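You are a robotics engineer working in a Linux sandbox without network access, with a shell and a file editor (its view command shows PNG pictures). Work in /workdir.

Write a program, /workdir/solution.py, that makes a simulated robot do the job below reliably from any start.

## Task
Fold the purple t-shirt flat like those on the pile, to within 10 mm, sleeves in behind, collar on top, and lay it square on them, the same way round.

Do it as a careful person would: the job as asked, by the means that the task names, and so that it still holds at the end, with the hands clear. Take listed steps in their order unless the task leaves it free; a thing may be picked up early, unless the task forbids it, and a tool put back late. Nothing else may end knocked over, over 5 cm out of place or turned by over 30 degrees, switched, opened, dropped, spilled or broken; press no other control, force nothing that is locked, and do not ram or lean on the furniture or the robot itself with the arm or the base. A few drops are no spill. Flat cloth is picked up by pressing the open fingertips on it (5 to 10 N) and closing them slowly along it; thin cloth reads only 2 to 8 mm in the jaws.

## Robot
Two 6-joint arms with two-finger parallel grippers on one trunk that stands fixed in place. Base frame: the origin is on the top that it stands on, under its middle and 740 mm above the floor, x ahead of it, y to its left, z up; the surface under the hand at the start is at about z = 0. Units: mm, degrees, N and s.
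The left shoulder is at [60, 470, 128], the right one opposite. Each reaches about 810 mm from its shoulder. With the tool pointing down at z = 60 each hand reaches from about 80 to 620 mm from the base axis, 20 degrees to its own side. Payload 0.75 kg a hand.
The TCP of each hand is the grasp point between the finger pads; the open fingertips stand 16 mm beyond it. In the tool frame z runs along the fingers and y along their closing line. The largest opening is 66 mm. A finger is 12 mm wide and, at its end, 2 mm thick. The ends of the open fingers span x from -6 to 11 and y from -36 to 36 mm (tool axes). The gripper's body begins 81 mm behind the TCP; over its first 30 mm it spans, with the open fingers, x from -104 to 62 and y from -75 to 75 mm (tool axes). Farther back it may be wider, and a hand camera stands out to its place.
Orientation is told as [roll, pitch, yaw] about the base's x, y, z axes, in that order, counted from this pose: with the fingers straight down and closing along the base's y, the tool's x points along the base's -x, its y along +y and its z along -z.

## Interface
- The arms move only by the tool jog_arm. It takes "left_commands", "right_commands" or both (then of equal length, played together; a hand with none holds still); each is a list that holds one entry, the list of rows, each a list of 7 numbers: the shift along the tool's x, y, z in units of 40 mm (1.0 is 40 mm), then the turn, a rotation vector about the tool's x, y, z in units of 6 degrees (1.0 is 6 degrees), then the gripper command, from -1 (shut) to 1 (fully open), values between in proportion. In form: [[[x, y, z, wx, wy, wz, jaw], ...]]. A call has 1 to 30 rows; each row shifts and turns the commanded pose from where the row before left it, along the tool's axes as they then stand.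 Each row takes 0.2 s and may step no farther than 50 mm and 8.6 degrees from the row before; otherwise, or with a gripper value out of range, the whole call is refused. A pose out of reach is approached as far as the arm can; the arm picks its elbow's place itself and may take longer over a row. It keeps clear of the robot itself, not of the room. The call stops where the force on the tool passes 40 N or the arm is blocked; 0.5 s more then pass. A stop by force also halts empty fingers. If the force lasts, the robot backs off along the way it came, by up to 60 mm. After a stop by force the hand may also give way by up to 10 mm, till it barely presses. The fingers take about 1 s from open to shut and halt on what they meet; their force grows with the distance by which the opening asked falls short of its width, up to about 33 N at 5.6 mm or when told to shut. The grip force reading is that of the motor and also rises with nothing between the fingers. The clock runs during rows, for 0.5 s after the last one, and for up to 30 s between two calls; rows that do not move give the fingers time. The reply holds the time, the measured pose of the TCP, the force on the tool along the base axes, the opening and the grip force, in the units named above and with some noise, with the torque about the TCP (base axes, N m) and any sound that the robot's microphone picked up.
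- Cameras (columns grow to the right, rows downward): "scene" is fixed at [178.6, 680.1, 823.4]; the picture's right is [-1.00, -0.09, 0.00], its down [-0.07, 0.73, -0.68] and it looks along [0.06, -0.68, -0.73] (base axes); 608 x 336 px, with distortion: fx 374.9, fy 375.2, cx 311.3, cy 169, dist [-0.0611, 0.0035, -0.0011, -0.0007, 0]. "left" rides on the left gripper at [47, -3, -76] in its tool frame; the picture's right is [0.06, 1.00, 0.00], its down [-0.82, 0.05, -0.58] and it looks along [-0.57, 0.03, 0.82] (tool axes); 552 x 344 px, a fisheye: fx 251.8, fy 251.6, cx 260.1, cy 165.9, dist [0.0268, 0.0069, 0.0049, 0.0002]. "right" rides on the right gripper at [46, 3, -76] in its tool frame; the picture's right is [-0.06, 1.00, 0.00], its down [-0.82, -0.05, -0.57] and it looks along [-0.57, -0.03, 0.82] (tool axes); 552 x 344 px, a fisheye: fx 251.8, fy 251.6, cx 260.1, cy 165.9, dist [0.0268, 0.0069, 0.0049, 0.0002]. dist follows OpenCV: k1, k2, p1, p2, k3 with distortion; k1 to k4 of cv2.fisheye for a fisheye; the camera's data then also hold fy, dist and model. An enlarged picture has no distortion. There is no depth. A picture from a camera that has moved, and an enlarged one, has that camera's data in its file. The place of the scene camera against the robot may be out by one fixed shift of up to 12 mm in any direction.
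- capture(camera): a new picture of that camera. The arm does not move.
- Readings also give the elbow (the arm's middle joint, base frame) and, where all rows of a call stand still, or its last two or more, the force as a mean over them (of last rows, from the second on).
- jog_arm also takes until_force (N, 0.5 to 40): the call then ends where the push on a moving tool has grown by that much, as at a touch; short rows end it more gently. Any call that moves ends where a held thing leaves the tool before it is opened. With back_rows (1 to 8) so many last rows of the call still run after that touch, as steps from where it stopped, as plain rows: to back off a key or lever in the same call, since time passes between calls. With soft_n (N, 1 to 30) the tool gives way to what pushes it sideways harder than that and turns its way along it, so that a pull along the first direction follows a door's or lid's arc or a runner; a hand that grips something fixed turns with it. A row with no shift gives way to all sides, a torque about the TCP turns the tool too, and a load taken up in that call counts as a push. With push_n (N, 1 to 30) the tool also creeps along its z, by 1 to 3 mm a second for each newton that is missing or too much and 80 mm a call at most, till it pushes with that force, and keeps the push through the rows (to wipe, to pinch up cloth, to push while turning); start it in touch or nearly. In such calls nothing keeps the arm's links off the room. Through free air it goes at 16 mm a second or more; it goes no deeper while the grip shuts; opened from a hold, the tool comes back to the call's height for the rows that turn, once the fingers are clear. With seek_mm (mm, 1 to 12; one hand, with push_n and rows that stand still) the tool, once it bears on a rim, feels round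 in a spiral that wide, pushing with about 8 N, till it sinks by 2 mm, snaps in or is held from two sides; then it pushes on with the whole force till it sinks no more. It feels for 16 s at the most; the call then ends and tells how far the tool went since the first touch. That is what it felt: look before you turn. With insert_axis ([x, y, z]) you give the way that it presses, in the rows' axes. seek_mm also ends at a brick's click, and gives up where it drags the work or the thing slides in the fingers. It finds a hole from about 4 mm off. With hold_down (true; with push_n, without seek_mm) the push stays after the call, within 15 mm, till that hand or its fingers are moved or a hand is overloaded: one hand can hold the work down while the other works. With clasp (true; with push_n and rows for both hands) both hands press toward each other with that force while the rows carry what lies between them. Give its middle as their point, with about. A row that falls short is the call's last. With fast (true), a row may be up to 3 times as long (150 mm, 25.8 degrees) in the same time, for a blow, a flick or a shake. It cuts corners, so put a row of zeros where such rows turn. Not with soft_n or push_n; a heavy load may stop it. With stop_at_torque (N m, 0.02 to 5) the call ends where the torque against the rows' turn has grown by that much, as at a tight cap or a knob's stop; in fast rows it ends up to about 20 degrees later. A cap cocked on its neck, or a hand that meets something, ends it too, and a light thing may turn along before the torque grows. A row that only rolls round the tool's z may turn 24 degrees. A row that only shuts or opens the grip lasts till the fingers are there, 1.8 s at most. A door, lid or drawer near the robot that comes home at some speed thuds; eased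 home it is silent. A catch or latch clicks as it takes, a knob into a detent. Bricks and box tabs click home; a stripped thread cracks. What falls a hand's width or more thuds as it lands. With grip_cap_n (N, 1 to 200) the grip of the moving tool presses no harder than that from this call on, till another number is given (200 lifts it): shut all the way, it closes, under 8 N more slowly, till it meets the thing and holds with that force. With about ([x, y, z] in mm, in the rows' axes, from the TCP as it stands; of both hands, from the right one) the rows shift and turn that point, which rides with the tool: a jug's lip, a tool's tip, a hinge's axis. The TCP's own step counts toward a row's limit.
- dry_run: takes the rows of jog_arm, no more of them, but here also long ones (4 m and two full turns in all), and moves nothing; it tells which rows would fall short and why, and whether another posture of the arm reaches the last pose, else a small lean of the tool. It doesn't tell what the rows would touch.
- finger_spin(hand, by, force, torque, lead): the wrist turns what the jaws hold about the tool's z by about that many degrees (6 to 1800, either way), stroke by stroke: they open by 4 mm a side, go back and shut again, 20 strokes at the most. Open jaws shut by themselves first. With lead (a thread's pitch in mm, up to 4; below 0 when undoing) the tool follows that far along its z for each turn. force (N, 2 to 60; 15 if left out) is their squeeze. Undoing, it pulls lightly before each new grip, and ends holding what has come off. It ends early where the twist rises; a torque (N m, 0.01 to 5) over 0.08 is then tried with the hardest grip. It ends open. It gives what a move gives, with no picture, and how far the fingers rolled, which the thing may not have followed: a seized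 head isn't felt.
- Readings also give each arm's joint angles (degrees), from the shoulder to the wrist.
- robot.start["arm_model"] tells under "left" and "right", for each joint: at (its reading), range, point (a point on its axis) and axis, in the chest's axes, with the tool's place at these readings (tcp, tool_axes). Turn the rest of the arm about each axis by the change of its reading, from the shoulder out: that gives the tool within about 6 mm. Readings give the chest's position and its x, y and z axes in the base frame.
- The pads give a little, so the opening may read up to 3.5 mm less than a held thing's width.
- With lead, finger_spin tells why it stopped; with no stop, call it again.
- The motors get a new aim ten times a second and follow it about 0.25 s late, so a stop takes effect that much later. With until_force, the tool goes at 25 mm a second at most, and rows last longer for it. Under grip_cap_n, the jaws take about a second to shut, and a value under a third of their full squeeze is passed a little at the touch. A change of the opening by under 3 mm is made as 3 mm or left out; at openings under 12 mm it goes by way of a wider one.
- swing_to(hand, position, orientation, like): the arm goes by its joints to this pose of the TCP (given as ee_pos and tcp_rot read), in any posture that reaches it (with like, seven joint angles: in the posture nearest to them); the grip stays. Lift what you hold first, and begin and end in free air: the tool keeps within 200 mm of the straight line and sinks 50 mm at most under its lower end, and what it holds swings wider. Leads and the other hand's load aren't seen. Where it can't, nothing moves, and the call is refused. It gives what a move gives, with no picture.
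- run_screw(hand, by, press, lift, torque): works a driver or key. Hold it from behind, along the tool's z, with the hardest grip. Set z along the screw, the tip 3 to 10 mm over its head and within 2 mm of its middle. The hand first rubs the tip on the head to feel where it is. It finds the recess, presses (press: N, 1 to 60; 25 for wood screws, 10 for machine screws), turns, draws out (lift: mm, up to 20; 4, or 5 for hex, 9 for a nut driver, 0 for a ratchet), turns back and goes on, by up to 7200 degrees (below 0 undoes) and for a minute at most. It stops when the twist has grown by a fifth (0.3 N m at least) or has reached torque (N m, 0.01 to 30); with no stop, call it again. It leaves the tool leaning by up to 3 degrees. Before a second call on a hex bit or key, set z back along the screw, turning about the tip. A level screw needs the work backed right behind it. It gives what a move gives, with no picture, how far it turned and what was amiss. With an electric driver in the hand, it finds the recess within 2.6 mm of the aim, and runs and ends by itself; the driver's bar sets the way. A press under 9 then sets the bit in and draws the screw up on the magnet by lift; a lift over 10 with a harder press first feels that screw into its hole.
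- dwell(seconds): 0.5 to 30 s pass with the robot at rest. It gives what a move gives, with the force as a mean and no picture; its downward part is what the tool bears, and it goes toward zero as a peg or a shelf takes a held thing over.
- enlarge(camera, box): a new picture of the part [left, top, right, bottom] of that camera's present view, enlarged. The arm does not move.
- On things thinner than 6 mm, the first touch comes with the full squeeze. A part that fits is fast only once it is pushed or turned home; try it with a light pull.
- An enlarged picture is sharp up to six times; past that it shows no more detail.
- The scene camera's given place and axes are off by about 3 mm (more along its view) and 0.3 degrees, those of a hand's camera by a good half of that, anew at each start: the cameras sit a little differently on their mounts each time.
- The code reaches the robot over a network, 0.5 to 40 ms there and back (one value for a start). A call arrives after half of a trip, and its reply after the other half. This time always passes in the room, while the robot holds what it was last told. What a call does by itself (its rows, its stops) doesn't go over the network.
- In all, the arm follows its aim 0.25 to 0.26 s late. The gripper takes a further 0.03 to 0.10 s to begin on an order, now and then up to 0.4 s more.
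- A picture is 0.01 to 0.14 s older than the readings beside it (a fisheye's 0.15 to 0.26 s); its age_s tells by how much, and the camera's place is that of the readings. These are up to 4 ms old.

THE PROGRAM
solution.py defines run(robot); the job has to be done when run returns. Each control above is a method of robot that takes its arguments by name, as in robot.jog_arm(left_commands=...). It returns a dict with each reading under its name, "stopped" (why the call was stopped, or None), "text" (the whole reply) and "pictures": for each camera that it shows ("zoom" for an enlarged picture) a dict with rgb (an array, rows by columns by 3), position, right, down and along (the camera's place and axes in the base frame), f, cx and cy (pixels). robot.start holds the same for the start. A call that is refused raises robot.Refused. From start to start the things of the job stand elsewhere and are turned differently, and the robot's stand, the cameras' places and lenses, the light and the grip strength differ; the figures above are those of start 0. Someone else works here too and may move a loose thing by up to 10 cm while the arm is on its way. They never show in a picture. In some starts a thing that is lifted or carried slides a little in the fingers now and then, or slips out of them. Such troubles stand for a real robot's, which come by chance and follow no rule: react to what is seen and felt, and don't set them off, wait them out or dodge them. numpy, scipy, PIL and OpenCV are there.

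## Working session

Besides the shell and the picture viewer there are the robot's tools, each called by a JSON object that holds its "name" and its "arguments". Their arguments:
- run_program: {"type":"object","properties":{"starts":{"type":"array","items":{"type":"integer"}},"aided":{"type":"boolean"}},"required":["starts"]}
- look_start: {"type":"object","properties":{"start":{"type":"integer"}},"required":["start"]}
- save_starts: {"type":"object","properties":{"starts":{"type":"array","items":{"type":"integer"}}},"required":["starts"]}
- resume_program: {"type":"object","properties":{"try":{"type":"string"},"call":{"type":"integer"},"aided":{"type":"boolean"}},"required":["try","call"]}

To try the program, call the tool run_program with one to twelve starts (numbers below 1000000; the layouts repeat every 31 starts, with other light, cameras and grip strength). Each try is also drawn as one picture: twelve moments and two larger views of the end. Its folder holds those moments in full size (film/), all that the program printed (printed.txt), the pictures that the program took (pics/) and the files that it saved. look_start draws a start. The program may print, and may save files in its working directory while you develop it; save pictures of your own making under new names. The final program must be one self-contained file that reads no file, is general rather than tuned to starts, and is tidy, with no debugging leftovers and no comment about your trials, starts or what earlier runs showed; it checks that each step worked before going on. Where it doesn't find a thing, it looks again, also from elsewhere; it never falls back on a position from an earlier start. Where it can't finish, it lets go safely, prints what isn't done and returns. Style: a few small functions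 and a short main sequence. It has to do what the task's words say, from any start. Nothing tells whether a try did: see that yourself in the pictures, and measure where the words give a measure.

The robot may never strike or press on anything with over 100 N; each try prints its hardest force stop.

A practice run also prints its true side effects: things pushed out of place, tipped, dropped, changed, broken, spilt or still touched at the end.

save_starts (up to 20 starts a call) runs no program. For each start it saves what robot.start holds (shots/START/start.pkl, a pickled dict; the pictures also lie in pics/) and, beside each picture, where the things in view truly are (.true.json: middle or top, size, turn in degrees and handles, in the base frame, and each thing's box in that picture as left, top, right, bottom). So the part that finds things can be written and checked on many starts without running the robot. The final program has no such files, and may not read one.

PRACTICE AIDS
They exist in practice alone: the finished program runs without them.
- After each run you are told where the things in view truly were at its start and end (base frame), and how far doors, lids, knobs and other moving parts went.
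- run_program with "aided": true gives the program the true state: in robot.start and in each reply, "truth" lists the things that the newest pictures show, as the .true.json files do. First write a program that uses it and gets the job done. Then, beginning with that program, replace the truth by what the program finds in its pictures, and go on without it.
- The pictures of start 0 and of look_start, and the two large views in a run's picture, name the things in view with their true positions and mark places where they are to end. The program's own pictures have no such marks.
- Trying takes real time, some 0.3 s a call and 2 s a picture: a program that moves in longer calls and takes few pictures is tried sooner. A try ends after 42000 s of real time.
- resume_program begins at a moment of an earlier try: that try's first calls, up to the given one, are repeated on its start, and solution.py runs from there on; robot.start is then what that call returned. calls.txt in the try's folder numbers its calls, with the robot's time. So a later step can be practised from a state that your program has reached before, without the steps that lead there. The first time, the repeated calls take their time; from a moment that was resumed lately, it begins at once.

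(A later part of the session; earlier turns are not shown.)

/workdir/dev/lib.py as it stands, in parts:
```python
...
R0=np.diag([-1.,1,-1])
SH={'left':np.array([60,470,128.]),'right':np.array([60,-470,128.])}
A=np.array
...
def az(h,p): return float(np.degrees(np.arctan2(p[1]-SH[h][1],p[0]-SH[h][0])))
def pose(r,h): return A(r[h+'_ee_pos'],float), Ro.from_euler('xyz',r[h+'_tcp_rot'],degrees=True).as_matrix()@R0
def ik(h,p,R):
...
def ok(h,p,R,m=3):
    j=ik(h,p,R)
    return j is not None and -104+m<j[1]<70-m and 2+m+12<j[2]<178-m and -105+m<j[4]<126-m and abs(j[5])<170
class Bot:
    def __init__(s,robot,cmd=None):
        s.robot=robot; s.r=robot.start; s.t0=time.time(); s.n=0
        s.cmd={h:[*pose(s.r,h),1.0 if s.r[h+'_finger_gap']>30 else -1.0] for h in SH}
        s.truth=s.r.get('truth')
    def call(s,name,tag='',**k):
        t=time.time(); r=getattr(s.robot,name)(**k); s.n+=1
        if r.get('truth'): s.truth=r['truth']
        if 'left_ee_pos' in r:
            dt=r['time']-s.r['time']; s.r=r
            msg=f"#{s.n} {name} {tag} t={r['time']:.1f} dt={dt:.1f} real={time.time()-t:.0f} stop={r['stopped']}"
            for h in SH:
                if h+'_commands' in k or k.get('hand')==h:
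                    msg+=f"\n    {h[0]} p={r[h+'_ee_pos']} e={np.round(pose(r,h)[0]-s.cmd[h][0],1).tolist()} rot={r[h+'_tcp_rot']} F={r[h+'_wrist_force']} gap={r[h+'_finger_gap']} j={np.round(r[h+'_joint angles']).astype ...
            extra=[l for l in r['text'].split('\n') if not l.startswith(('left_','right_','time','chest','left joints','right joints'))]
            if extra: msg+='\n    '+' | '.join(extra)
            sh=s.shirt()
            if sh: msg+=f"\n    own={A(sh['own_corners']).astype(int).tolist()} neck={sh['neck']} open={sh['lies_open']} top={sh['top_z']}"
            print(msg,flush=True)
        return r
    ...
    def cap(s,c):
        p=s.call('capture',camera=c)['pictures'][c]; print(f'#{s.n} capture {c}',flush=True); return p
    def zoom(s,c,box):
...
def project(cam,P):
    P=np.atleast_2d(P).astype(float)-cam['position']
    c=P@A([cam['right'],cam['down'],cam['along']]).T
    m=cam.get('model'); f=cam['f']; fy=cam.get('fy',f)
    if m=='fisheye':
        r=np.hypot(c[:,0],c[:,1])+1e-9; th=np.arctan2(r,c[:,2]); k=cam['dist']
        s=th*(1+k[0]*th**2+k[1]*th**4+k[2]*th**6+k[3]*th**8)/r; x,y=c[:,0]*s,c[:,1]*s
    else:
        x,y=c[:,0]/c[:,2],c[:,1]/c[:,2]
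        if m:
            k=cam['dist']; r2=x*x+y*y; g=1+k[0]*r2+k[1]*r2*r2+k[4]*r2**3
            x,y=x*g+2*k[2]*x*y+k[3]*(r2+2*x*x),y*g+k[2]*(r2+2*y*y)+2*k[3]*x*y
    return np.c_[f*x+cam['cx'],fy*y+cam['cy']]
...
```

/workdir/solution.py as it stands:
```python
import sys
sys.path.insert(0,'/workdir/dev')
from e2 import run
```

View /tmp/a.png

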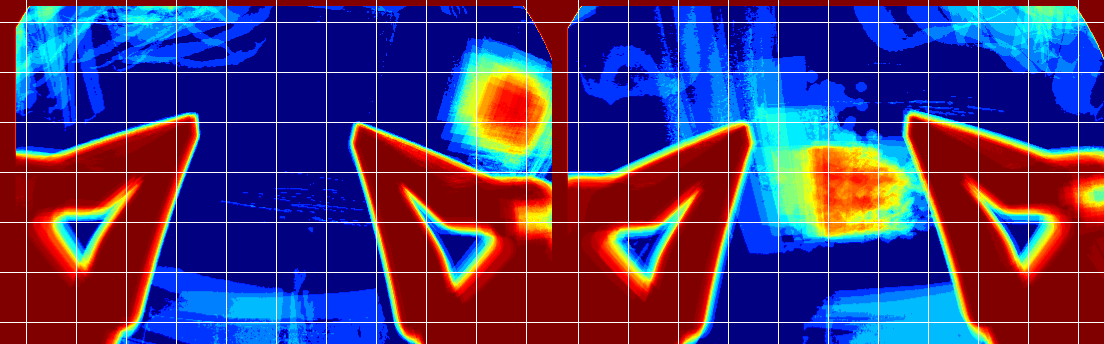

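```bash
mkdir -p /workdir/src; cd /workdir/src; cat > core.py <<'E'
"""Unfolds a crumpled t-shirt, folds it like those on the pile and lays it on them."""
from dataclasses import dataclass

import cv2
import numpy as np
from scipy import ndimage
from scipy.optimize import least_squares
from scipy.spatial import cKDTree
from scipy.spatial.transform import Rotation

HANDS = ("left", "right")
SHOULDER = {"left": np.array([60.0, 470, 128]), "right": np.array([60.0, -470, 128])}
JOINT_LOW = np.array([-165, -98, 30, -100, 14, -165])
JOINT_HIGH = np.array([165, 65, 170, 100, 120, 165])
HAND_RIM = np.array([[x, s * y, -97] for x, y in ((-104, 0), (-104, 45), (0, 75), (62, 45), (62, 0))
                     for s in (-1, 1)], float)
FAR_LIMIT = 590
OPEN = 66
CELL = 2.0


class Trouble(Exception):
    """A step did not work."""


# ---------------------------------------------------------------- geometry

def rot(axes, *angles):
    return Rotation.from_euler(axes, np.stack(np.broadcast_arrays(*angles), -1), degrees=True).as_matrix()


def norm(v):
    return np.linalg.norm(v, axis=-1)


def bearing(v):
    return np.degrees(np.arctan2(v[..., 1], v[..., 0]))


def toward(angle):
    return np.stack([np.cos(np.radians(angle)), np.sin(np.radians(angle))], -1)


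def wrap(angle, period=360):
    return (angle + period / 2) % period - period / 2


def at_height(xy, z):
    return np.concatenate([xy, np.broadcast_to(z, np.shape(xy)[:-1])[..., None]], -1)


def grid(*axes):
    return np.stack(np.meshgrid(*axes, indexing="ij"), -1).reshape(-1, len(axes)).astype(float)


@dataclass
class Frame:
    """A garment's place on the table: u runs across it to the right, v along it toward the collar."""
    origin: np.ndarray
    angle: float

    def world(self, uv):
        return self.origin + np.asarray(uv) @ toward(np.array([self.angle - 90, self.angle]))

    def local(self, xy):
        return (xy - self.origin) @ toward(np.array([self.angle - 90, self.angle])).T


def forward(hand, joints):
    """Fingertip position and tool axes at these joint angles."""
    q = np.moveaxis(joints, -1, 0)
    upper, fore = rot("ZY", q[0], q[1]), rot("ZY", q[0], q[1] + q[2] - 90)
    axes = fore @ rot("XYX", *q[3:]) @ rot("Y", 90)
    return SHOULDER[hand] + upper @ [60, 0, 300] + 300 * fore[..., 0] + 216 * axes[..., 2], axes


def inverse(hand, tip, axes):
    """Joint angles for a fingertip pose; a stretched arm where it is out of reach."""
    wrist = tip - 216 * axes[..., 2] - SHOULDER[hand]
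    span = norm(wrist)
    rise = np.degrees(np.arcsin(wrist[..., 2] / span))
    upper, fore = (np.degrees(np.arccos(np.clip((a * a + span ** 2 - b * b) / (2 * a * span), -1, 1)))
                   for a, b in ((305.94, 300), (300, 305.94)))
    rest = np.swapaxes(rot("ZY", bearing(wrist), fore - rise), -1, -2) @ axes @ rot("Y", -90)
    arm = np.stack([bearing(wrist), 78.69 - rise - upper, 11.31 + upper + fore], -1)
    return np.concatenate([arm, Rotation.from_matrix(rest).as_euler("XYX", degrees=True)], -1)


def hand_axes(heading, tilt):
    """Tool axes with the jaws closing across `heading`, the fingers tilted along the vectors `tilt`."""
    swing = Rotation.from_rotvec(at_height(tilt[..., ::-1] * [1, -1], 0), degrees=True).as_matrix()
    return swing @ rot("Z", heading) @ np.diag([-1.0, 1, -1])


# ---------------------------------------------------------------- arms

class Arms:
    """Moves both arms along joint paths, allowing for the offsets of their joint readings."""

    def __init__(self, robot):
        self.robot, self.reply = robot, robot.start
        self.offset = {hand: np.zeros(6) for hand in HANDS}
        self.command = {hand: self.read(hand) for hand in HANDS}
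        self.opening = {hand: OPEN for hand in HANDS}
        self.queue = []
        self.pile, self.pile_top = None, 0.0

    def read(self, hand):
        axes = rot("xyz", *self.reply[hand + "_tcp_rot"]) @ np.diag([-1.0, 1, -1])
        return inverse(hand, self.reply[hand + "_ee_pos"] + 16 * axes[:, 2], axes)

    def tip(self, hand):
        return forward(hand, self.read(hand) + self.offset[hand])[0]

    def aim(self, hand):
        """Joint angles at the end of all that is planned."""
        return (self.queue[-1][0] if self.queue else self.command)[hand] + self.offset[hand]

    def holds(self, hand):
        return self.reply[hand + "_finger_gap"] > 0.8

    def strain(self, hand, tip, axes, partner=None):
        """Joint angles for candidate poses, and how far each breaks a joint limit or a clearance."""
        joints = inverse(hand, tip, axes)
        wrist = tip - 216 * axes[:, :, 2]
        cost = abs(joints - np.clip(joints, JOINT_LOW, JOINT_HIGH)).sum(1)
        cost += np.maximum(0, norm(wrist - SHOULDER[hand]) - 598)
        rim = np.asarray(tip)[..., None, :] + HAND_RIM @ np.swapaxes(axes, 1, 2)
        floor = np.full(rim.shape[:2], 18.0)
        if self.pile:
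            floor[(abs(self.pile.local(rim[..., :2])) < [110, 130]).all(-1)] += self.pile_top
        gaps = [rim[..., 2] - floor, FAR_LIMIT - rim[..., 0]]
        for part, size in ((rim, 55), (wrist[:, None], 100)):
            gaps.append(np.hypot(part[..., 0] + 0.31 * np.maximum(0, part[..., 2] - 100), part[..., 1]) - size)
            if partner is not None:
                gaps.append((part - (tip + partner) / 2) @ (tip - partner) / norm(tip - partner) - size + 35)
        return joints, cost + sum(np.maximum(0, -gap.min(1)) for gap in gaps)

    def plan(self, paths=None, opening=None, step=48.0, rows=1):
        """Queues rows along joint paths {hand: [joints, ...]}, while the jaws go evenly to `opening`."""
        joints, jaws = self.queue[-1] if self.queue else (self.command, self.opening)
        count = max(map(len, paths.values())) if paths else 1
        fine, cost = {}, np.full(count * 12, 1e-6)
        for hand in HANDS:
            path = [np.clip(q, JOINT_LOW, JOINT_HIGH) - self.offset[hand] for q in (paths or {}).get(hand, [])]
            path = np.array([joints[hand], *path])
            fine[hand] = ndimage.map_coordinates(
                path, grid(np.linspace(0, len(path) - 1, len(cost) + 1), range(6)).T, order=1,
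                mode="nearest").reshape(-1, 6)
            tips, axes = forward(hand, fine[hand])
            turns = Rotation.from_matrix(np.swapaxes(axes[:-1], 1, 2) @ axes[1:]).magnitude()
            cost = np.max([cost, norm(np.diff(tips - 16 * axes[..., 2], axis=0)) / step, np.degrees(turns) / 8.2], 0)
        total = np.concatenate([[0], np.cumsum(cost)])
        rows = max(rows, int(np.ceil(total[-1])))
        for part in np.arange(1, rows + 1) / rows:
            self.queue.append((
                {h: np.array([np.interp(part * total[-1], total, q) for q in fine[h].T]) for h in HANDS},
                {h: jaws[h] + part * ((opening or {}).get(h, jaws[h]) - jaws[h]) for h in HANDS}))

    def rows(self, hand, states):
        tips, axes = forward(hand, np.array([self.command[hand]] + [joints[hand] for joints, _ in states]))
        shift = np.einsum("nij,ni->nj", axes[:-1], np.diff(tips - 16 * axes[..., 2], axis=0))
        turn = Rotation.from_matrix(np.swapaxes(axes[:-1], 1, 2) @ axes[1:]).as_rotvec(degrees=True)
        jaws = np.clip([2 * opening[hand] / OPEN - 1 for _, opening in states], -1, 1)
        return np.column_stack([shift / 40, turn / 6, jaws]).tolist()

    def play(self):
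        """Runs the queued rows; raises Trouble where the robot ends them early."""
        queue, self.queue = self.queue, []
        for first in range(0, len(queue), 30):
            states = queue[first:first + 30]
            moving = [h for h in HANDS if any(norm(q[h] - self.command[h]) > 1e-6 or jaws[h] != self.opening[h]
                                              for q, jaws in states)] or HANDS
            self.reply = self.robot.jog_arm(**{hand + "_commands": [self.rows(hand, states)] for hand in moving})
            self.command, self.opening = states[-1]
            if self.reply["stopped"] or "out of reach" in self.reply["text"]:
                self.command = {h: self.read(h) if h in moving else self.command[h] for h in HANDS}
                raise Trouble(self.reply["stopped"] or "a pose was out of reach")

    def resting(self, hand):
        side = np.sign(SHOULDER[hand][1])
        return np.array([10 * side, -25, 100, 0, 100, 0])


# ---------------------------------------------------------------- cameras

@dataclass
class Picture:
    hand: str
    joints: np.ndarray
    rgb: np.ndarray


class Eyes:
    """The two hand cameras: choosing views, calibrating the joint offsets, mapping the table."""

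    def __init__(self, arms):
        self.arms, self.lens, self.mount = arms, {}, {}
        self.random = np.random.default_rng(0)
        for hand in HANDS:
            self.lens[hand] = lens = arms.robot.start["pictures"][hand]
            tip, axes = forward(hand, arms.read(hand))
            self.mount[hand] = (axes.T @ (lens["position"] - tip),
                                axes.T @ np.column_stack([lens["right"], lens["down"], lens["along"]]))

    def project(self, hand, joints, points, margin=0):
        """Pixels of points, and how well each is seen from above (0 where the fingers hide it)."""
        lens, (place, turn) = self.lens[hand], self.mount[hand]
        tip, axes = forward(hand, joints)
        sight = points - (tip + axes @ place)[..., None, :]
        local = sight @ (axes @ turn)
        off_axis = norm(local[..., :2]) + 1e-9
        angle = np.arctan2(off_axis, local[..., 2])
        radius = angle * np.polyval([*lens["dist"][::-1], 1], angle ** 2)
        shift = local[..., :2] * (radius / off_axis)[..., None] * [lens["f"], lens["fy"]]
        pixels = shift + [lens["cx"], lens["cy"]]
        across, down = abs(shift[..., 0]), shift[..., 1]
        clear = ((down < 0.28 * np.clip(across - 90, 0, 130) - 66 - margin)
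                 | (across < 0.24 * np.maximum(0, down + 35) + 68 - margin))
        clear &= (norm(shift) < 255 - margin) & (abs(pixels[..., 1] - 171.5) < 169 - margin)
        return pixels, clear * (-sight[..., 2] / norm(sight)).clip(0) ** 2 / norm(sight)

    def views(self, hand, target, heights, count=3000):
        """Random safe joint angles at which the hand's camera looks toward `target`."""
        draw = lambda low, high: self.random.uniform(low, high, count)
        place, turn = self.mount[hand]
        spread = 0.45 * heights[1] + max(0, norm(target[:2] - SHOULDER[hand][:2]) - 500)
        camera = target + at_height(toward(draw(0, 360)) * draw(0, spread)[:, None], draw(*heights))
        sight = target - camera
        axes = rot("ZYZ", bearing(sight), np.degrees(np.arccos(sight[:, 2] / norm(sight))), draw(-180, 180))
        axes = axes @ rot("XY", draw(-32, 30), draw(-25, 25)) @ turn.T
        tips = camera - axes @ place
        joints, cost = self.arms.strain(hand, tips, axes)
        return joints[(cost == 0) & (tips[:, 2] > self.arms.pile_top + 110) & (joints[:, 2] > 38) & (joints[:, 2] < 135)]

    def take(self, hand, views):
        """Pictures from these views, with the other arm out of the way."""
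        pictures = []
        for joints in sorted(views, key=lambda q: q[5] * np.sign(views[0][5] - self.arms.aim(hand)[5])):
            self.arms.plan({h: [joints if h == hand else self.arms.resting(h)] for h in HANDS}, {hand: OPEN})
            self.arms.plan(rows=2)
            self.arms.play()
            rgb = self.arms.robot.capture(camera=hand)["pictures"][hand]["rgb"]
            pictures.append(Picture(hand, self.arms.read(hand), rgb))
        return pictures

    def cover(self, hand, points, heights, most=4):
        """Pictures that together show `points` from as nearly above as the arm allows."""
        views = self.views(hand, points.mean(0), heights)
        quality = self.project(hand, views, points, margin=6)[1]
        quality = np.sqrt(quality / quality.max())
        quality[quality < 0.5 * quality.max(0)] = 0
        chosen, have = [], np.zeros(len(points))
        while len(chosen) < most and (not chosen or (have[quality.max(0) > 0] == 0).any()):
            travel = abs(views - (chosen[-1] if chosen else self.arms.aim(hand))).max(1)
            best = np.argmax(np.maximum(quality - have, 0).sum(1) * (1 - travel / 1500))
            chosen.append(views[best])
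            have = np.maximum(have, quality[best])
        return self.take(hand, chosen)

    def chart(self, pictures, corner, size, height):
        """The pictures laid on the level plane at `height`."""
        shape = (np.asarray(size) / CELL).astype(int)
        points = at_height(corner + CELL * grid(range(shape[0]), range(shape[1])), height)
        rgb, best = np.zeros((*shape, 3), np.uint8), np.zeros(shape)
        for picture in pictures:
            pixels, quality = self.project(picture.hand, picture.joints + self.arms.offset[picture.hand], points)
            better = quality.reshape(shape) > best
            laid = cv2.remap(picture.rgb, pixels.reshape(*shape, 2).astype(np.float32), None, cv2.INTER_LINEAR)
            rgb[better], best[better] = laid[better], quality.reshape(shape)[better]
        return Chart(np.asarray(corner), rgb, best > 0)

    def calibrate(self, mark):
        """Fits the joint offsets to sightings of the print near `mark`; gives its place and the misfit."""
        sightings = []
        for hand in HANDS:
            views = self.views(hand, mark, (230, 520), 6000)
            pixels, quality = self.project(hand, views, mark[None], margin=42)
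            good = quality[:, 0] > 0.45 * quality.max()
            views, traits = views[good], np.column_stack([views[good], pixels[good, 0] / 3])
            chosen = [0]
            while len(chosen) < 8:
                chosen.append(np.argmax(cKDTree(traits[chosen]).query(traits)[0]))
            for picture in self.take(hand, views[chosen]):
                spots = self.chart([picture], mark[:2] - 170, (340, 340), mark[2]).prints()
                if spots:
                    spot = np.append(spots[0], mark[2])[None]
                    sightings.append((hand, picture.joints, self.project(hand, picture.joints + self.arms.offset[hand], spot)[0]))

        def misfit(x):
            offset = dict(zip(HANDS, x[3:].reshape(2, 6)))
            errors = [self.project(hand, joints + offset[hand], x[None, :3])[0] - pixel for hand, joints, pixel in sightings]
            return np.concatenate([np.ravel(errors), x[3:] / np.tile([0.3, 0.3, 0.3, 6, 6, 6], 2)])

        fit = least_squares(misfit, np.concatenate([mark, np.zeros(12)]), loss="soft_l1")
        self.arms.offset = dict(zip(HANDS, fit.x[3:].reshape(2, 6)))
        enough = all(sum(s[0] == hand for s in sightings) >= 5 for hand in HANDS)
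        return fit.x[:3], np.percentile(abs(fit.fun[:-12]), 75) if enough else np.inf


@dataclass
class Chart:
    """A top view of the table; rows run along x, columns along y."""
    corner: np.ndarray
    rgb: np.ndarray
    seen: np.ndarray

    def __post_init__(self):
        red, green, blue = np.moveaxis(cv2.GaussianBlur(self.rgb.astype(np.float32), (0, 0), 0.7), -1, 0)
        total = red + green + blue + 20
        self.purple = self.seen & (blue - green > 0.04 * total) & (red - green > 0.02 * total)
        self.cloth = ndimage.binary_fill_holes(self.purple)
        self.yellow = self.seen & self.cloth & (red - blue > 0.06 * total)
        self.xy = self.corner + CELL * np.stack(np.indices(self.seen.shape), -1)

    def prints(self):
        """Middles of the yellow prints on purple cloth, largest first."""
        labels, count = ndimage.label(ndimage.binary_closing(self.yellow, iterations=3))
        spots = [self.xy[self.yellow & (labels == k + 1)] for k in range(count)]
        return [spot.mean(0) for spot in sorted(spots, key=len, reverse=True) if 100 < len(spot) < 1200]
E
cat > dbg.py <<'E'

# ================================================================ development only
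import sys as _sys, os as _os, time as _time, pickle as _pickle, traceback as _tb
np.set_printoptions(precision=1, suppress=True, linewidth=200)
class Spy:
    def __init__(s, robot):
        s.robot, s.start, s.Refused = robot, robot.start, robot.Refused
        s.n, s.t, s.truth, s.charts, s.arms = 0, robot.start['time'], robot.start.get('truth'), 0, None
    def thing(s, name):
        c = [t for t in s.truth or [] if name in t['name']]
        return max(c, key=lambda t: t['centre'][2]) if c else None
    def __getattr__(s, name):
        def call(**k):
            t = _time.time(); r = getattr(s.robot, name)(**k); s.n += 1
            if r.get('truth'):
                new = {x['name'] for x in r['truth']}
                s.truth = r['truth'] + [x for x in s.truth or [] if x['name'] not in new]
            if name == 'jog_arm':
                who = '<'.join(f.name for f in _tb.extract_stack()[-3:-7:-1] if f.name not in ('run', 'job'))
                msg = f"#{s.n} {who} t={r['time']:.1f} dt={r['time']-s.t:.1f} real={_time.time()-t:.0f}"
                for h in HANDS:
                    if h + '_commands' in k:
                        msg += f" | {h[0]} p={np.round(r[h+'_ee_pos']).astype(int).tolist()} F={np.round(r[h+'_wrist_force']).astype(int).tolist()} gap={r[h+'_finger_gap']}"
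                extra = [l for l in r['text'].split('\n') if not l.startswith(('left_', 'right_', 'time', 'chest', 'stops so far'))]
                print(msg, *extra, flush=True); s.t = r['time']
            return r
        return call
SPY = None
def show(chart, name, marks=(), lines=()):
    SPY.charts += 1
    name = f'{SPY.charts:02d}_{name}'
    sh = SPY.thing('choir')
    _pickle.dump(dict(corner=chart.corner, rgb=chart.rgb, seen=chart.seen, truth=sh, pile=SPY.thing('folded'), call=SPY.n,
                      marks=[np.array(m) for m in marks], lines=[np.array(l) for l in lines]), open(f'c{name}.pkl', 'wb'))
    print(f'== chart {name} after call {SPY.n}', {k: np.round(v, 2).tolist() for k, v in (sh or {}).items() if k in ('own_corners', 'neck', 'lies_open', 'top_z')}, flush=True)
def start_no(): return int(_os.getcwd().split('start')[-1].split('_')[0])
def run(robot):
    global SPY
    out = _sys.stdout; _sys.stdout = open('log.txt', 'w', buffering=1); SPY = Spy(robot); print(_time.ctime())
    try: job(SPY)
    except Exception: _tb.print_exc(file=_sys.stdout)
    print('END', _time.ctime()); _sys.stdout = out
E
cat > x1.py <<'E'

def job(robot):
    arms = Arms(robot); eyes = Eyes(arms)
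    pics = []
    for hand in HANDS:
        side = np.sign(SHOULDER[hand][1])
        pics += eyes.cover(hand, at_height(grid(np.linspace(0, 520, 7), side * np.linspace(0, 460, 6)), 0), (450, 620))
    chart = eyes.chart(pics, (-500, -650), (1260, 1300), 50); show(chart, 'first')
    spots = chart.prints(); print('spots', spots)
    mark = np.append(spots[0], 50)
    for i in range(2):
        mark, mis = eyes.calibrate(mark); print('CAL', mark, round(mis, 2), arms.offset, robot.thing('folded'))
    show(eyes.chart(pics, (-500, -650), (1260, 1300), 3), 'second')
    hand = 'right' if mark[1] < 0 else 'left'
    p = eyes.cover(hand, mark + at_height(grid([-130, 0, 130], [-130, 0, 130]), 0), (300, 450))
    show(eyes.chart(p, mark[:2] - 200, (400, 400), mark[2]), 'pile')
    for hand in HANDS:
        p = eyes.cover(hand, at_height(grid(np.linspace(80, 560, 7), np.linspace(-80, 440, 7)), 0), (450, 620)); print(hand, len(p), [q.joints for q in p])
        show(eyes.chart(p, (-100, -400), (860, 1050), 3), hand)
E
cat > build.sh <<'E'
#!/bin/bash
cd /workdir/src; cat core.py "$@" dbg.py > /workdir/solution.py
E
chmod +x build.sh; ./build.sh x1.py
cat > /workdir/dev/sim.py <<'E'
"""kinematic stand-in with a flat painted table: python sim.py START"""
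import sys,os,pickle,json,importlib.util,numpy as np,cv2
sys.path.insert(0,'/workdir/dev'); import lib
from lib import A,Ro,R0,SH
class Sim:
    class Refused(Exception): pass
    def __init__(s,n,S):
        s.S=S; s.start=pickle.load(open(f'/workdir/shots/{n}/start.pkl','rb')); s.start['truth']=json.load(open(f'/workdir/shots/{n}/pics/000_scene.true.json'))['things']
        s.r=dict(s.start); s.P={h:list(lib.pose(s.r,h)) for h in SH}; s.rng=np.random.default_rng(n)
        s.d={h:np.r_[0,0,0,s.rng.uniform(-4,4,3)] for h in SH}; s.log=[]
        s.mount={h:(s.P[h][1].T@(c['position']-s.P[h][0]),s.P[h][1].T@np.c_[c['right'],c['down'],c['along']]) for h,c in s.start['pictures'].items() if h in SH}
        t=max([t for t in s.start['truth'] if 'folded' in t['name']],key=lambda t:t['centre'][2]); s.pile=S.Frame(A(t['centre'][:2]),t['yaw']+90)
        s.shapes=[A([t for t in s.start['truth'] if 'choir' in t['name']][0]['corners'])[:,:2]]
    def jog_arm(s,**k):
        r=dict(s.r); r['text']=''; s.log.append(k)
        for h in SH:
            for row in k.get(h+'_commands',[[]])[0]:
                assert np.linalg.norm(row[:3])*40<=50 and np.linalg.norm(row[3:6])*6<=8.6 and abs(row[6])<=1,row
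                p,R=s.P[h]; s.P[h]=[p+R@row[:3]*40,R@Ro.from_rotvec(A(row[3:6])*6,degrees=True).as_matrix()]
                if not lib.ok(h,*s.P[h],0): print('   sim: unreachable',h,s.P[h][0].round(),lib.ik(h,*s.P[h]))
                r[h+'_finger_gap']=max(3,33*(row[6]+1))
            r[h+'_ee_pos']=s.P[h][0].round(1).tolist(); r[h+'_tcp_rot']=Ro.from_matrix(s.P[h][1]@R0).as_euler('xyz',degrees=True).round(1).tolist()
        r['time']+=0.5+0.2*max(len(k.get(h+'_commands',[[]])[0]) for h in SH); s.r=r; return r
    def capture(s,camera):
        h=camera; p,R=s.P[h]; t,R=s.S.forward(h,s.S.inverse(h,p+16*R[:,2],R)+s.d[h]); p=t-16*R[:,2]
        c=dict(s.start['pictures'][h]); c['position']=p+R@s.mount[h][0]; c['right'],c['down'],c['along']=(R@s.mount[h][1]).T
        im=np.full((344*2,552*2,3),(200,190,170),np.uint8)
        def poly(P,z,col):
            P=np.concatenate([np.linspace(a,b,12) for a,b in zip(P,np.roll(P,-1,0))]); u=lib.project(c,np.c_[P,np.full(len(P),z)])
            cv2.fillPoly(im,[((u*2+.5)*16).astype(np.int32)],col,cv2.LINE_AA,4)
        box=lambda a,b,v=0:s.pile.world(A([[-a,v-b],[a,v-b],[a,v+b],[-a,v+b]]))
        for P in s.shapes: poly(P,3,(90,60,130))
        poly(box(94,114),62,(90,60,130)); poly(box(20,22),62,(220,170,60)); poly(box(55,5,-55),62,(210,200,210))
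        c['rgb']=cv2.resize(im,(552,344),interpolation=cv2.INTER_AREA); return {'pictures':{h:c}}
def load():
    sp=importlib.util.spec_from_file_location('sol','/workdir/solution.py'); S=importlib.util.module_from_spec(sp); sys.modules['sol']=S; sp.loader.exec_module(S); return S
if __name__=='__main__':
    n=int(sys.argv[1]); os.system(f'rm -rf /tmp/m_start{n}'); os.makedirs(f'/tmp/m_start{n}'); os.chdir(f'/tmp/m_start{n}')
    S=load(); m=Sim(n,S); S.run(m); print(m.d)
E
cd /workdir/dev; time python sim.py 2; cut -c1-250 /tmp/m_start2/log.txt | grep -v "^#" ; grep -c "^#" /tmp/m_start2/log.txt; grep "^#" /tmp/m_start2/log.txt | tail -12
```

```text
{'left': array([ 0. ,  0. ,  0. , -1.9, -1.6,  2.5]), 'right': array([ 0. ,  0. ,  0. , -3.3,  0.8,  1.8])}
Fri Jan  1 19:56:33 2027
Traceback (most recent call last):
  File "/workdir/solution.py", line 379, in run
    try: job(SPY)
         ~~~^^^^^
  File "/workdir/solution.py", line 323, in job
    arms = Arms(robot); eyes = Eyes(arms)
  File "/workdir/solution.py", line 103, in __init__
    self.command = {hand: self.read(hand) for hand in HANDS}
                          ~~~~~~~~~^^^^^^
  File "/workdir/solution.py", line 110, in read
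    return inverse(hand, self.reply[hand + "_ee_pos"] + 16 * axes[:, 2], axes)
  File "/workdir/solution.py", line 86, in inverse
    return np.concatenate([arm, Rotation.from_matrix(rest).as_euler("XYX", degrees=True)], -1)
           ~~~~~~~~~~~~~~^^^^^^^^^^^^^^^^^^^^^^^^^^^^^^^^^^^^^^^^^^^^^^^^^^^^^^^^^^^^^^^^^^^^^
ValueError: all the input arrays must have same number of dimensions, but the array at index 0 has 1 dimension(s) and the array at index 1 has 2 dimension(s)
END Fri Jan  1 19:56:33 2027
0
real	0m0.661s
user	0m0.614s
sys	0m0.116s
```

```bash
cd /workdir/src; python - <<'E'
s=open('core.py').read()
s=s.replace('''    return Rotation.from_euler(axes, np.stack(np.broadcast_arrays(*angles), -1), degrees=True).as_matrix()
''','''    """Turns about moving axes in degrees, as matrices; the angles may be arrays."""
    result = np.eye(3)
    for axis, angle in zip(axes, angles):
        cross = np.cross(np.eye(3), np.eye(3)["XYZ".index(axis)])
        angle = np.radians(angle)[..., None, None]
        result = result @ (np.eye(3) + np.sin(angle) * cross + (1 - np.cos(angle)) * cross @ cross)
    return result
''').replace('rot("xyz", *self.reply[hand + "_tcp_rot"])','rot("ZYX", *self.reply[hand + "_tcp_rot"][::-1])').replace("(1 - np.cos(angle)) * cross @ cross","(1 - np.cos(angle)) * (cross @ cross)")
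open('core.py','w').write(s)
E
./build.sh x1.py; cd ../dev; python -c "
import sim,numpy as np
S=sim.load(); print(abs(S.rot('ZYX',10,20,30)-S.Rotation.from_euler('ZYX',[10,20,30],degrees=True).as_matrix()).max())
q=np.array([20,10,70,15,80,-30.]); print(S.inverse('left',*S.forward('left',q)))
print(S.hand_axes(0,np.array([30.,0])).round(2), sim.lib.ori(0,30).round(2))"
time python sim.py 2; cut -c1-350 /tmp/m_start2/log.txt | grep -v "^#" ; grep -c "^#" /tmp/m_start2/log.txt; grep "^#" /tmp/m_start2/log.txt | tail -12
```

```text
2.220446049250313e-16
[ 20.  10.  70.  15.  80. -30.]
[[-0.9  0.   0.5]
 [ 0.   1.   0. ]
 [-0.5  0.  -0.9]] [[-0.9  0.   0.5]
 [ 0.   1.   0. ]
 [-0.5  0.  -0.9]]
{'left': array([ 0. ,  0. ,  0. , -1.9, -1.6,  2.5]), 'right': array([ 0. ,  0. ,  0. , -3.3,  0.8,  1.8])}
Fri Jan  1 19:58:37 2027
== chart 01_first after call 9 {'top_z': 78.0, 'own_corners': [[140.0, 146.0, 2.0], [169.0, 197.0, 2.0], [138.0, 169.0, 23.0], [201.0, 112.0, 1.0]], 'lies_open': 0.21, 'neck': [222.0, 172.0, 3.0]}
spots [array([ 256.2, -107.1])]
CAL [ 284.  -120.8   62.3] 0.14 {'left': array([-0. , -0. ,  0. , -1.9, -1.6,  2.6]), 'right': array([ 0. ,  0. , -0. , -3.3,  0.8,  1.9])} {'name': 'folded purple t-shirt', 'centre': [284.0, -121.0, 52.0], 'size': [189.0, 229.0, 21.0], 'yaw': -89.0, 'tilt': 0, 'foot_top_z': [42.0, 62.0], 'box': [341, 145, 437, 224]}
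CAL [ 284.1 -120.9   62.1] 0.04 {'left': array([-0. , -0. , -0. , -1.9, -1.6,  2.5]), 'right': array([ 0. ,  0. , -0. , -3.3,  0.8,  1.9])} {'name': 'folded purple t-shirt', 'centre': [284.0, -121.0, 52.0], 'size': [189.0, 229.0, 21.0], 'yaw': -89.0, 'tilt': 0, 'foot_top_z': [42.0, 62.0], 'box': [341, 145, 437, 224]}
== chart 02_second after call 77 {'top_z': 78.0, 'own_corners': [[140.0, 146.0, 2.0], [169.0, 197.0, 2.0], [138.0, 169.0, 23.0], [201.0, 112.0, 1.0]], 'lies_open': 0.21, 'neck': [222.0, 172.0, 3.0]}
== chart 03_pile after call 79 {'top_z': 78.0, 'own_corners': [[140.0, 146.0, 2.0], [169.0, 197.0, 2.0], [138.0, 169.0, 23.0], [201.0, 112.0, 1.0]], 'lies_open': 0.21, 'neck': [222.0, 172.0, 3.0]}
left 3 [array([-32.3,  10. ,  44.5, -26.1, 104.8, -99.8]), array([ -29.5,   -9.2,   77. ,  -35.2,  101.1, -115.9]), array([ -76.4,   15.3,   42.2,    0. ,  110.6, -161.7])]
== chart 04_left after call 85 {'top_z': 78.0, 'own_corners': [[140.0, 146.0, 2.0], [169.0, 197.0, 2.0], [138.0, 169.0, 23.0], [201.0, 112.0, 1.0]], 'lies_open': 0.21, 'neck': [222.0, 172.0, 3.0]}
right 3 [array([ 62.4, -15.7,  70.4,  41.7,  68.9, 109.5]), array([ 38.6,  15.8,  53.7,  37.9,  66.9, 130.2]), array([ 80. ,   9.8,  57.7,  26. ,  58.5, 137.6])]
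== chart 05_right after call 91 {'top_z': 78.0, 'own_corners': [[140.0, 146.0, 2.0], [169.0, 197.0, 2.0], [138.0, 169.0, 23.0], [201.0, 112.0, 1.0]], 'lies_open': 0.21, 'neck': [222.0, 172.0, 3.0]}
END Fri Jan  1 19:58:42 2027
48
#68 take<calibrate t=124.1 dt=3.9 real=0 | r p=[271, -96, 232] F=[0, 0, -1] gap=66.0 
#70 take<calibrate t=128.4 dt=4.3 real=0 | r p=[179, -180, 326] F=[0, 0, -1] gap=66.0 
#72 take<calibrate t=130.7 dt=2.3 real=0 | r p=[291, -203, 432] F=[0, 0, -1] gap=66.0 
#74 take<calibrate t=133.6 dt=2.9 real=0 | r p=[338, -179, 391] F=[0, 0, -1] gap=66.0 
#76 take<calibrate t=136.5 dt=2.9 real=0 | r p=[253, -180, 291] F=[0, 0, -1] gap=66.0 
#78 take<cover t=138.8 dt=2.3 real=0 | l p=[285, 516, 303] F=[1, 1, -1] gap=66.0 | r p=[283, -104, 412] F=[0, 0, -1] gap=66.0 
#80 take<cover t=142.5 dt=3.7 real=0 | l p=[365, 177, 416] F=[1, 1, -1] gap=66.0 | r p=[296, -500, 304] F=[0, 0, -1] gap=66.0 
#82 take<cover t=144.2 dt=1.7 real=0 | l p=[278, 217, 384] F=[1, 1, -1] gap=66.0 
#84 take<cover t=146.1 dt=1.9 real=0 | l p=[161, 51, 367] F=[1, 1, -1] gap=66.0 
#86 take<cover t=149.8 dt=3.7 real=0 | l p=[285, 516, 303] F=[1, 1, -1] gap=66.0 | r p=[118, -93, 534] F=[0, 0, -1] gap=66.0 
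#88 take<cover t=152.3 dt=2.5 real=0 | r p=[415, -42, 397] F=[0, 0, -1] gap=66.0 
#90 take<cover t=154.8 dt=2.5 real=0 | r p=[80, 77, 427] F=[0, 0, -1] gap=66.0 
real	0m5.359s
user	0m6.291s
sys	0m0.227s
```

{"name": "run_program", "arguments": {"starts": [2,11,17,5,22,29], "aided": true}}

```text
start 2: the program ran to its end; ended at 164 s after 91 calls; force stops 0; side effects: none; picture: runs/007_start2/film.png
truly, at the start (base frame, mm): purple choir t-shirt middle [169.0, 123.0, 30.0], its own corners (two of the hem, then the upper outer ends) [[140.0, 146.0, 2.0], [169.0, 197.0, 2.0], [138.0, 169.0, 23.0], [201.0, 112.0, 1.0]], the middle of its top edge [222.0, 172.0, 3.0], 21% lying open; music book middle [557.0, -403.0, 24.0], turned -1.0 degrees; music book middle [558.0, -403.0, 8.0], turned -1.0 degrees; folded purple t-shirt middle [284.0, -121.0, 52.0], turned -89.0 degrees; folded purple t-shirt middle [285.0, -119.0, 31.0], turned -88.0 degrees; folded purple t-shirt middle [289.0, -127.0, 10.0], turned -91.0 degrees
truly, at the end (base frame, mm): purple choir t-shirt middle [169.0, 123.0, 30.0], its own corners (two of the hem, then the upper outer ends) [[140.0, 146.0, 2.0], [169.0, 197.0, 2.0], [138.0, 169.0, 23.0], [201.0, 112.0, 1.0]], the middle of its top edge [222.0, 172.0, 3.0], 21% lying open; stock box middle [630.0, 500.0, 28.0], turned -95.0 degrees

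start 11: the program ran to its end; ended at 90 s after 48 calls; force stops 0; side effects: none; picture: runs/007_start11/film.png
truly, at the start (base frame, mm): purple choir t-shirt middle [75.0, 132.0, 30.0], its own corners (two of the hem, then the upper outer ends) [[47.0, 156.0, 2.0], [77.0, 206.0, 2.0], [46.0, 178.0, 23.0], [107.0, 119.0, 1.0]], the middle of its top edge [130.0, 179.0, 3.0], 20% lying open; music book middle [457.0, -453.0, 24.0], turned -1.0 degrees; music book middle [458.0, -453.0, 8.0], turned -1.0 degrees; stock box middle [530.0, 450.0, 28.0], turned -95.0 degrees; pencil middle [545.0, 630.0, 3.0], turned -60.0 degrees
truly, at the end (base frame, mm): purple choir t-shirt middle [75.0, 132.0, 30.0], its own corners (two of the hem, then the upper outer ends) [[47.0, 156.0, 2.0], [77.0, 206.0, 2.0], [46.0, 178.0, 23.0], [107.0, 119.0, 1.0]], the middle of its top edge [130.0, 179.0, 3.0], 20% lying open; folded purple t-shirt middle [15.0, -194.0, 52.0], turned -92.0 degrees; folded purple t-shirt middle [14.0, -195.0, 31.0], turned -91.0 degrees; folded purple t-shirt middle [19.0, -202.0, 10.0], turned -93.0 degrees; music book middle [457.0, -453.0, 24.0], turned -1.0 degrees; music book middle [458.0, -453.0, 8.0], turned -1.0 degrees

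start 17: the program ran to its end; ended at 157 s after 89 calls; force stops 0; side effects: none; picture: runs/007_start17/film.png
truly, at the start (base frame, mm): purple choir t-shirt middle [106.0, 176.0, 30.0], its own corners (two of the hem, then the upper outer ends) [[75.0, 196.0, 2.0], [99.0, 250.0, 2.0], [72.0, 219.0, 23.0], [139.0, 168.0, 1.0]], the middle of its top edge [155.0, 230.0, 3.0], 20% lying open; music book middle [557.0, -353.0, 24.0], turned -1.0 degrees; music book middle [558.0, -353.0, 8.0], turned -1.0 degrees
truly, at the end (base frame, mm): purple choir t-shirt middle [106.0, 176.0, 30.0], its own corners (two of the hem, then the upper outer ends) [[75.0, 196.0, 2.0], [99.0, 250.0, 2.0], [72.0, 219.0, 23.0], [139.0, 168.0, 1.0]], the middle of its top edge [155.0, 230.0, 3.0], 20% lying open; folded purple t-shirt middle [241.0, -74.0, 52.0], turned -105.0 degrees; stock box middle [630.0, 550.0, 28.0], turned -95.0 degrees; folded purple t-shirt middle [238.0, -79.0, 31.0], turned -104.0 degrees

start 5: the program ran to its end; ended at 127 s after 68 calls; force stops 0; side effects: none; picture: runs/007_start5/film.png
truly, at the start (base frame, mm): purple choir t-shirt middle [136.0, -62.0, 30.0], its own corners (two of the hem, then the upper outer ends) [[169.0, -77.0, 2.0], [154.0, -133.0, 2.0], [177.0, -98.0, 23.0], [102.0, -58.0, 1.0]], the middle of its top edge [96.0, -122.0, 3.0], 21% lying open; folded purple t-shirt middle [136.0, 196.0, 52.0], turned 102.0 degrees; folded purple t-shirt middle [136.0, 192.0, 31.0], turned 104.0 degrees
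truly, at the end (base frame, mm): purple choir t-shirt middle [136.0, -62.0, 30.0], its own corners (two of the hem, then the upper outer ends) [[169.0, -77.0, 2.0], [154.0, -133.0, 2.0], [177.0, -98.0, 23.0], [102.0, -58.0, 1.0]], the middle of its top edge [96.0, -122.0, 3.0], 21% lying open; folded purple t-shirt middle [136.0, 196.0, 52.0], turned 102.0 degrees; folded purple t-shirt middle [136.0, 192.0, 31.0], turned 104.0 degrees; folded purple t-shirt middle [129.0, 195.0, 10.0], turned 101.0 degrees

start 22: the program ran to its end; ended at 173 s after 94 calls; force stops 0; side effects: none; picture: runs/007_start22/film.png
truly, at the start (base frame, mm): purple choir t-shirt middle [130.0, -124.0, 30.0], its own corners (two of the hem, then the upper outer ends) [[166.0, -132.0, 2.0], [163.0, -190.0, 2.0], [178.0, -151.0, 23.0], [96.0, -128.0, 1.0]], the middle of its top edge [104.0, -191.0, 3.0], 21% lying open
truly, at the end (base frame, mm): purple choir t-shirt middle [130.0, -124.0, 30.0], its own corners (two of the hem, then the upper outer ends) [[166.0, -132.0, 2.0], [163.0, -190.0, 2.0], [178.0, -151.0, 23.0], [96.0, -128.0, 1.0]], the middle of its top edge [104.0, -191.0, 3.0], 21% lying open; folded purple t-shirt middle [42.0, 235.0, 52.0], turned 99.0 degrees; folded purple t-shirt middle [41.0, 230.0, 31.0], turned 100.0 degrees; folded purple t-shirt middle [34.0, 235.0, 10.0], turned 97.0 degrees

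start 29: the program ran to its end; ended at 161 s after 90 calls; force stops 0; side effects: none; picture: runs/007_start29/film.png
truly, at the start (base frame, mm): purple choir t-shirt middle [136.0, -20.0, 30.0], its own corners (two of the hem, then the upper outer ends) [[167.0, -38.0, 2.0], [146.0, -93.0, 2.0], [172.0, -61.0, 23.0], [102.0, -12.0, 1.0]], the middle of its top edge [89.0, -75.0, 3.0], 21% lying open; folded purple t-shirt middle [94.0, 261.0, 52.0], turned 114.0 degrees; folded purple t-shirt middle [95.0, 266.0, 31.0], turned 115.0 degrees; folded purple t-shirt middle [87.0, 267.0, 10.0], turned 113.0 degrees
truly, at the end (base frame, mm): purple choir t-shirt middle [136.0, -20.0, 30.0], its own corners (two of the hem, then the upper outer ends) [[167.0, -38.0, 2.0], [146.0, -93.0, 2.0], [172.0, -61.0, 23.0], [102.0, -12.0, 1.0]], the middle of its top edge [89.0, -75.0, 3.0], 21% lying open; folded purple t-shirt middle [94.0, 261.0, 52.0], turned 114.0 degrees; folded purple t-shirt middle [95.0, 266.0, 31.0], turned 115.0 degrees; folded purple t-shirt middle [87.0, 267.0, 10.0], turned 113.0 degrees
```

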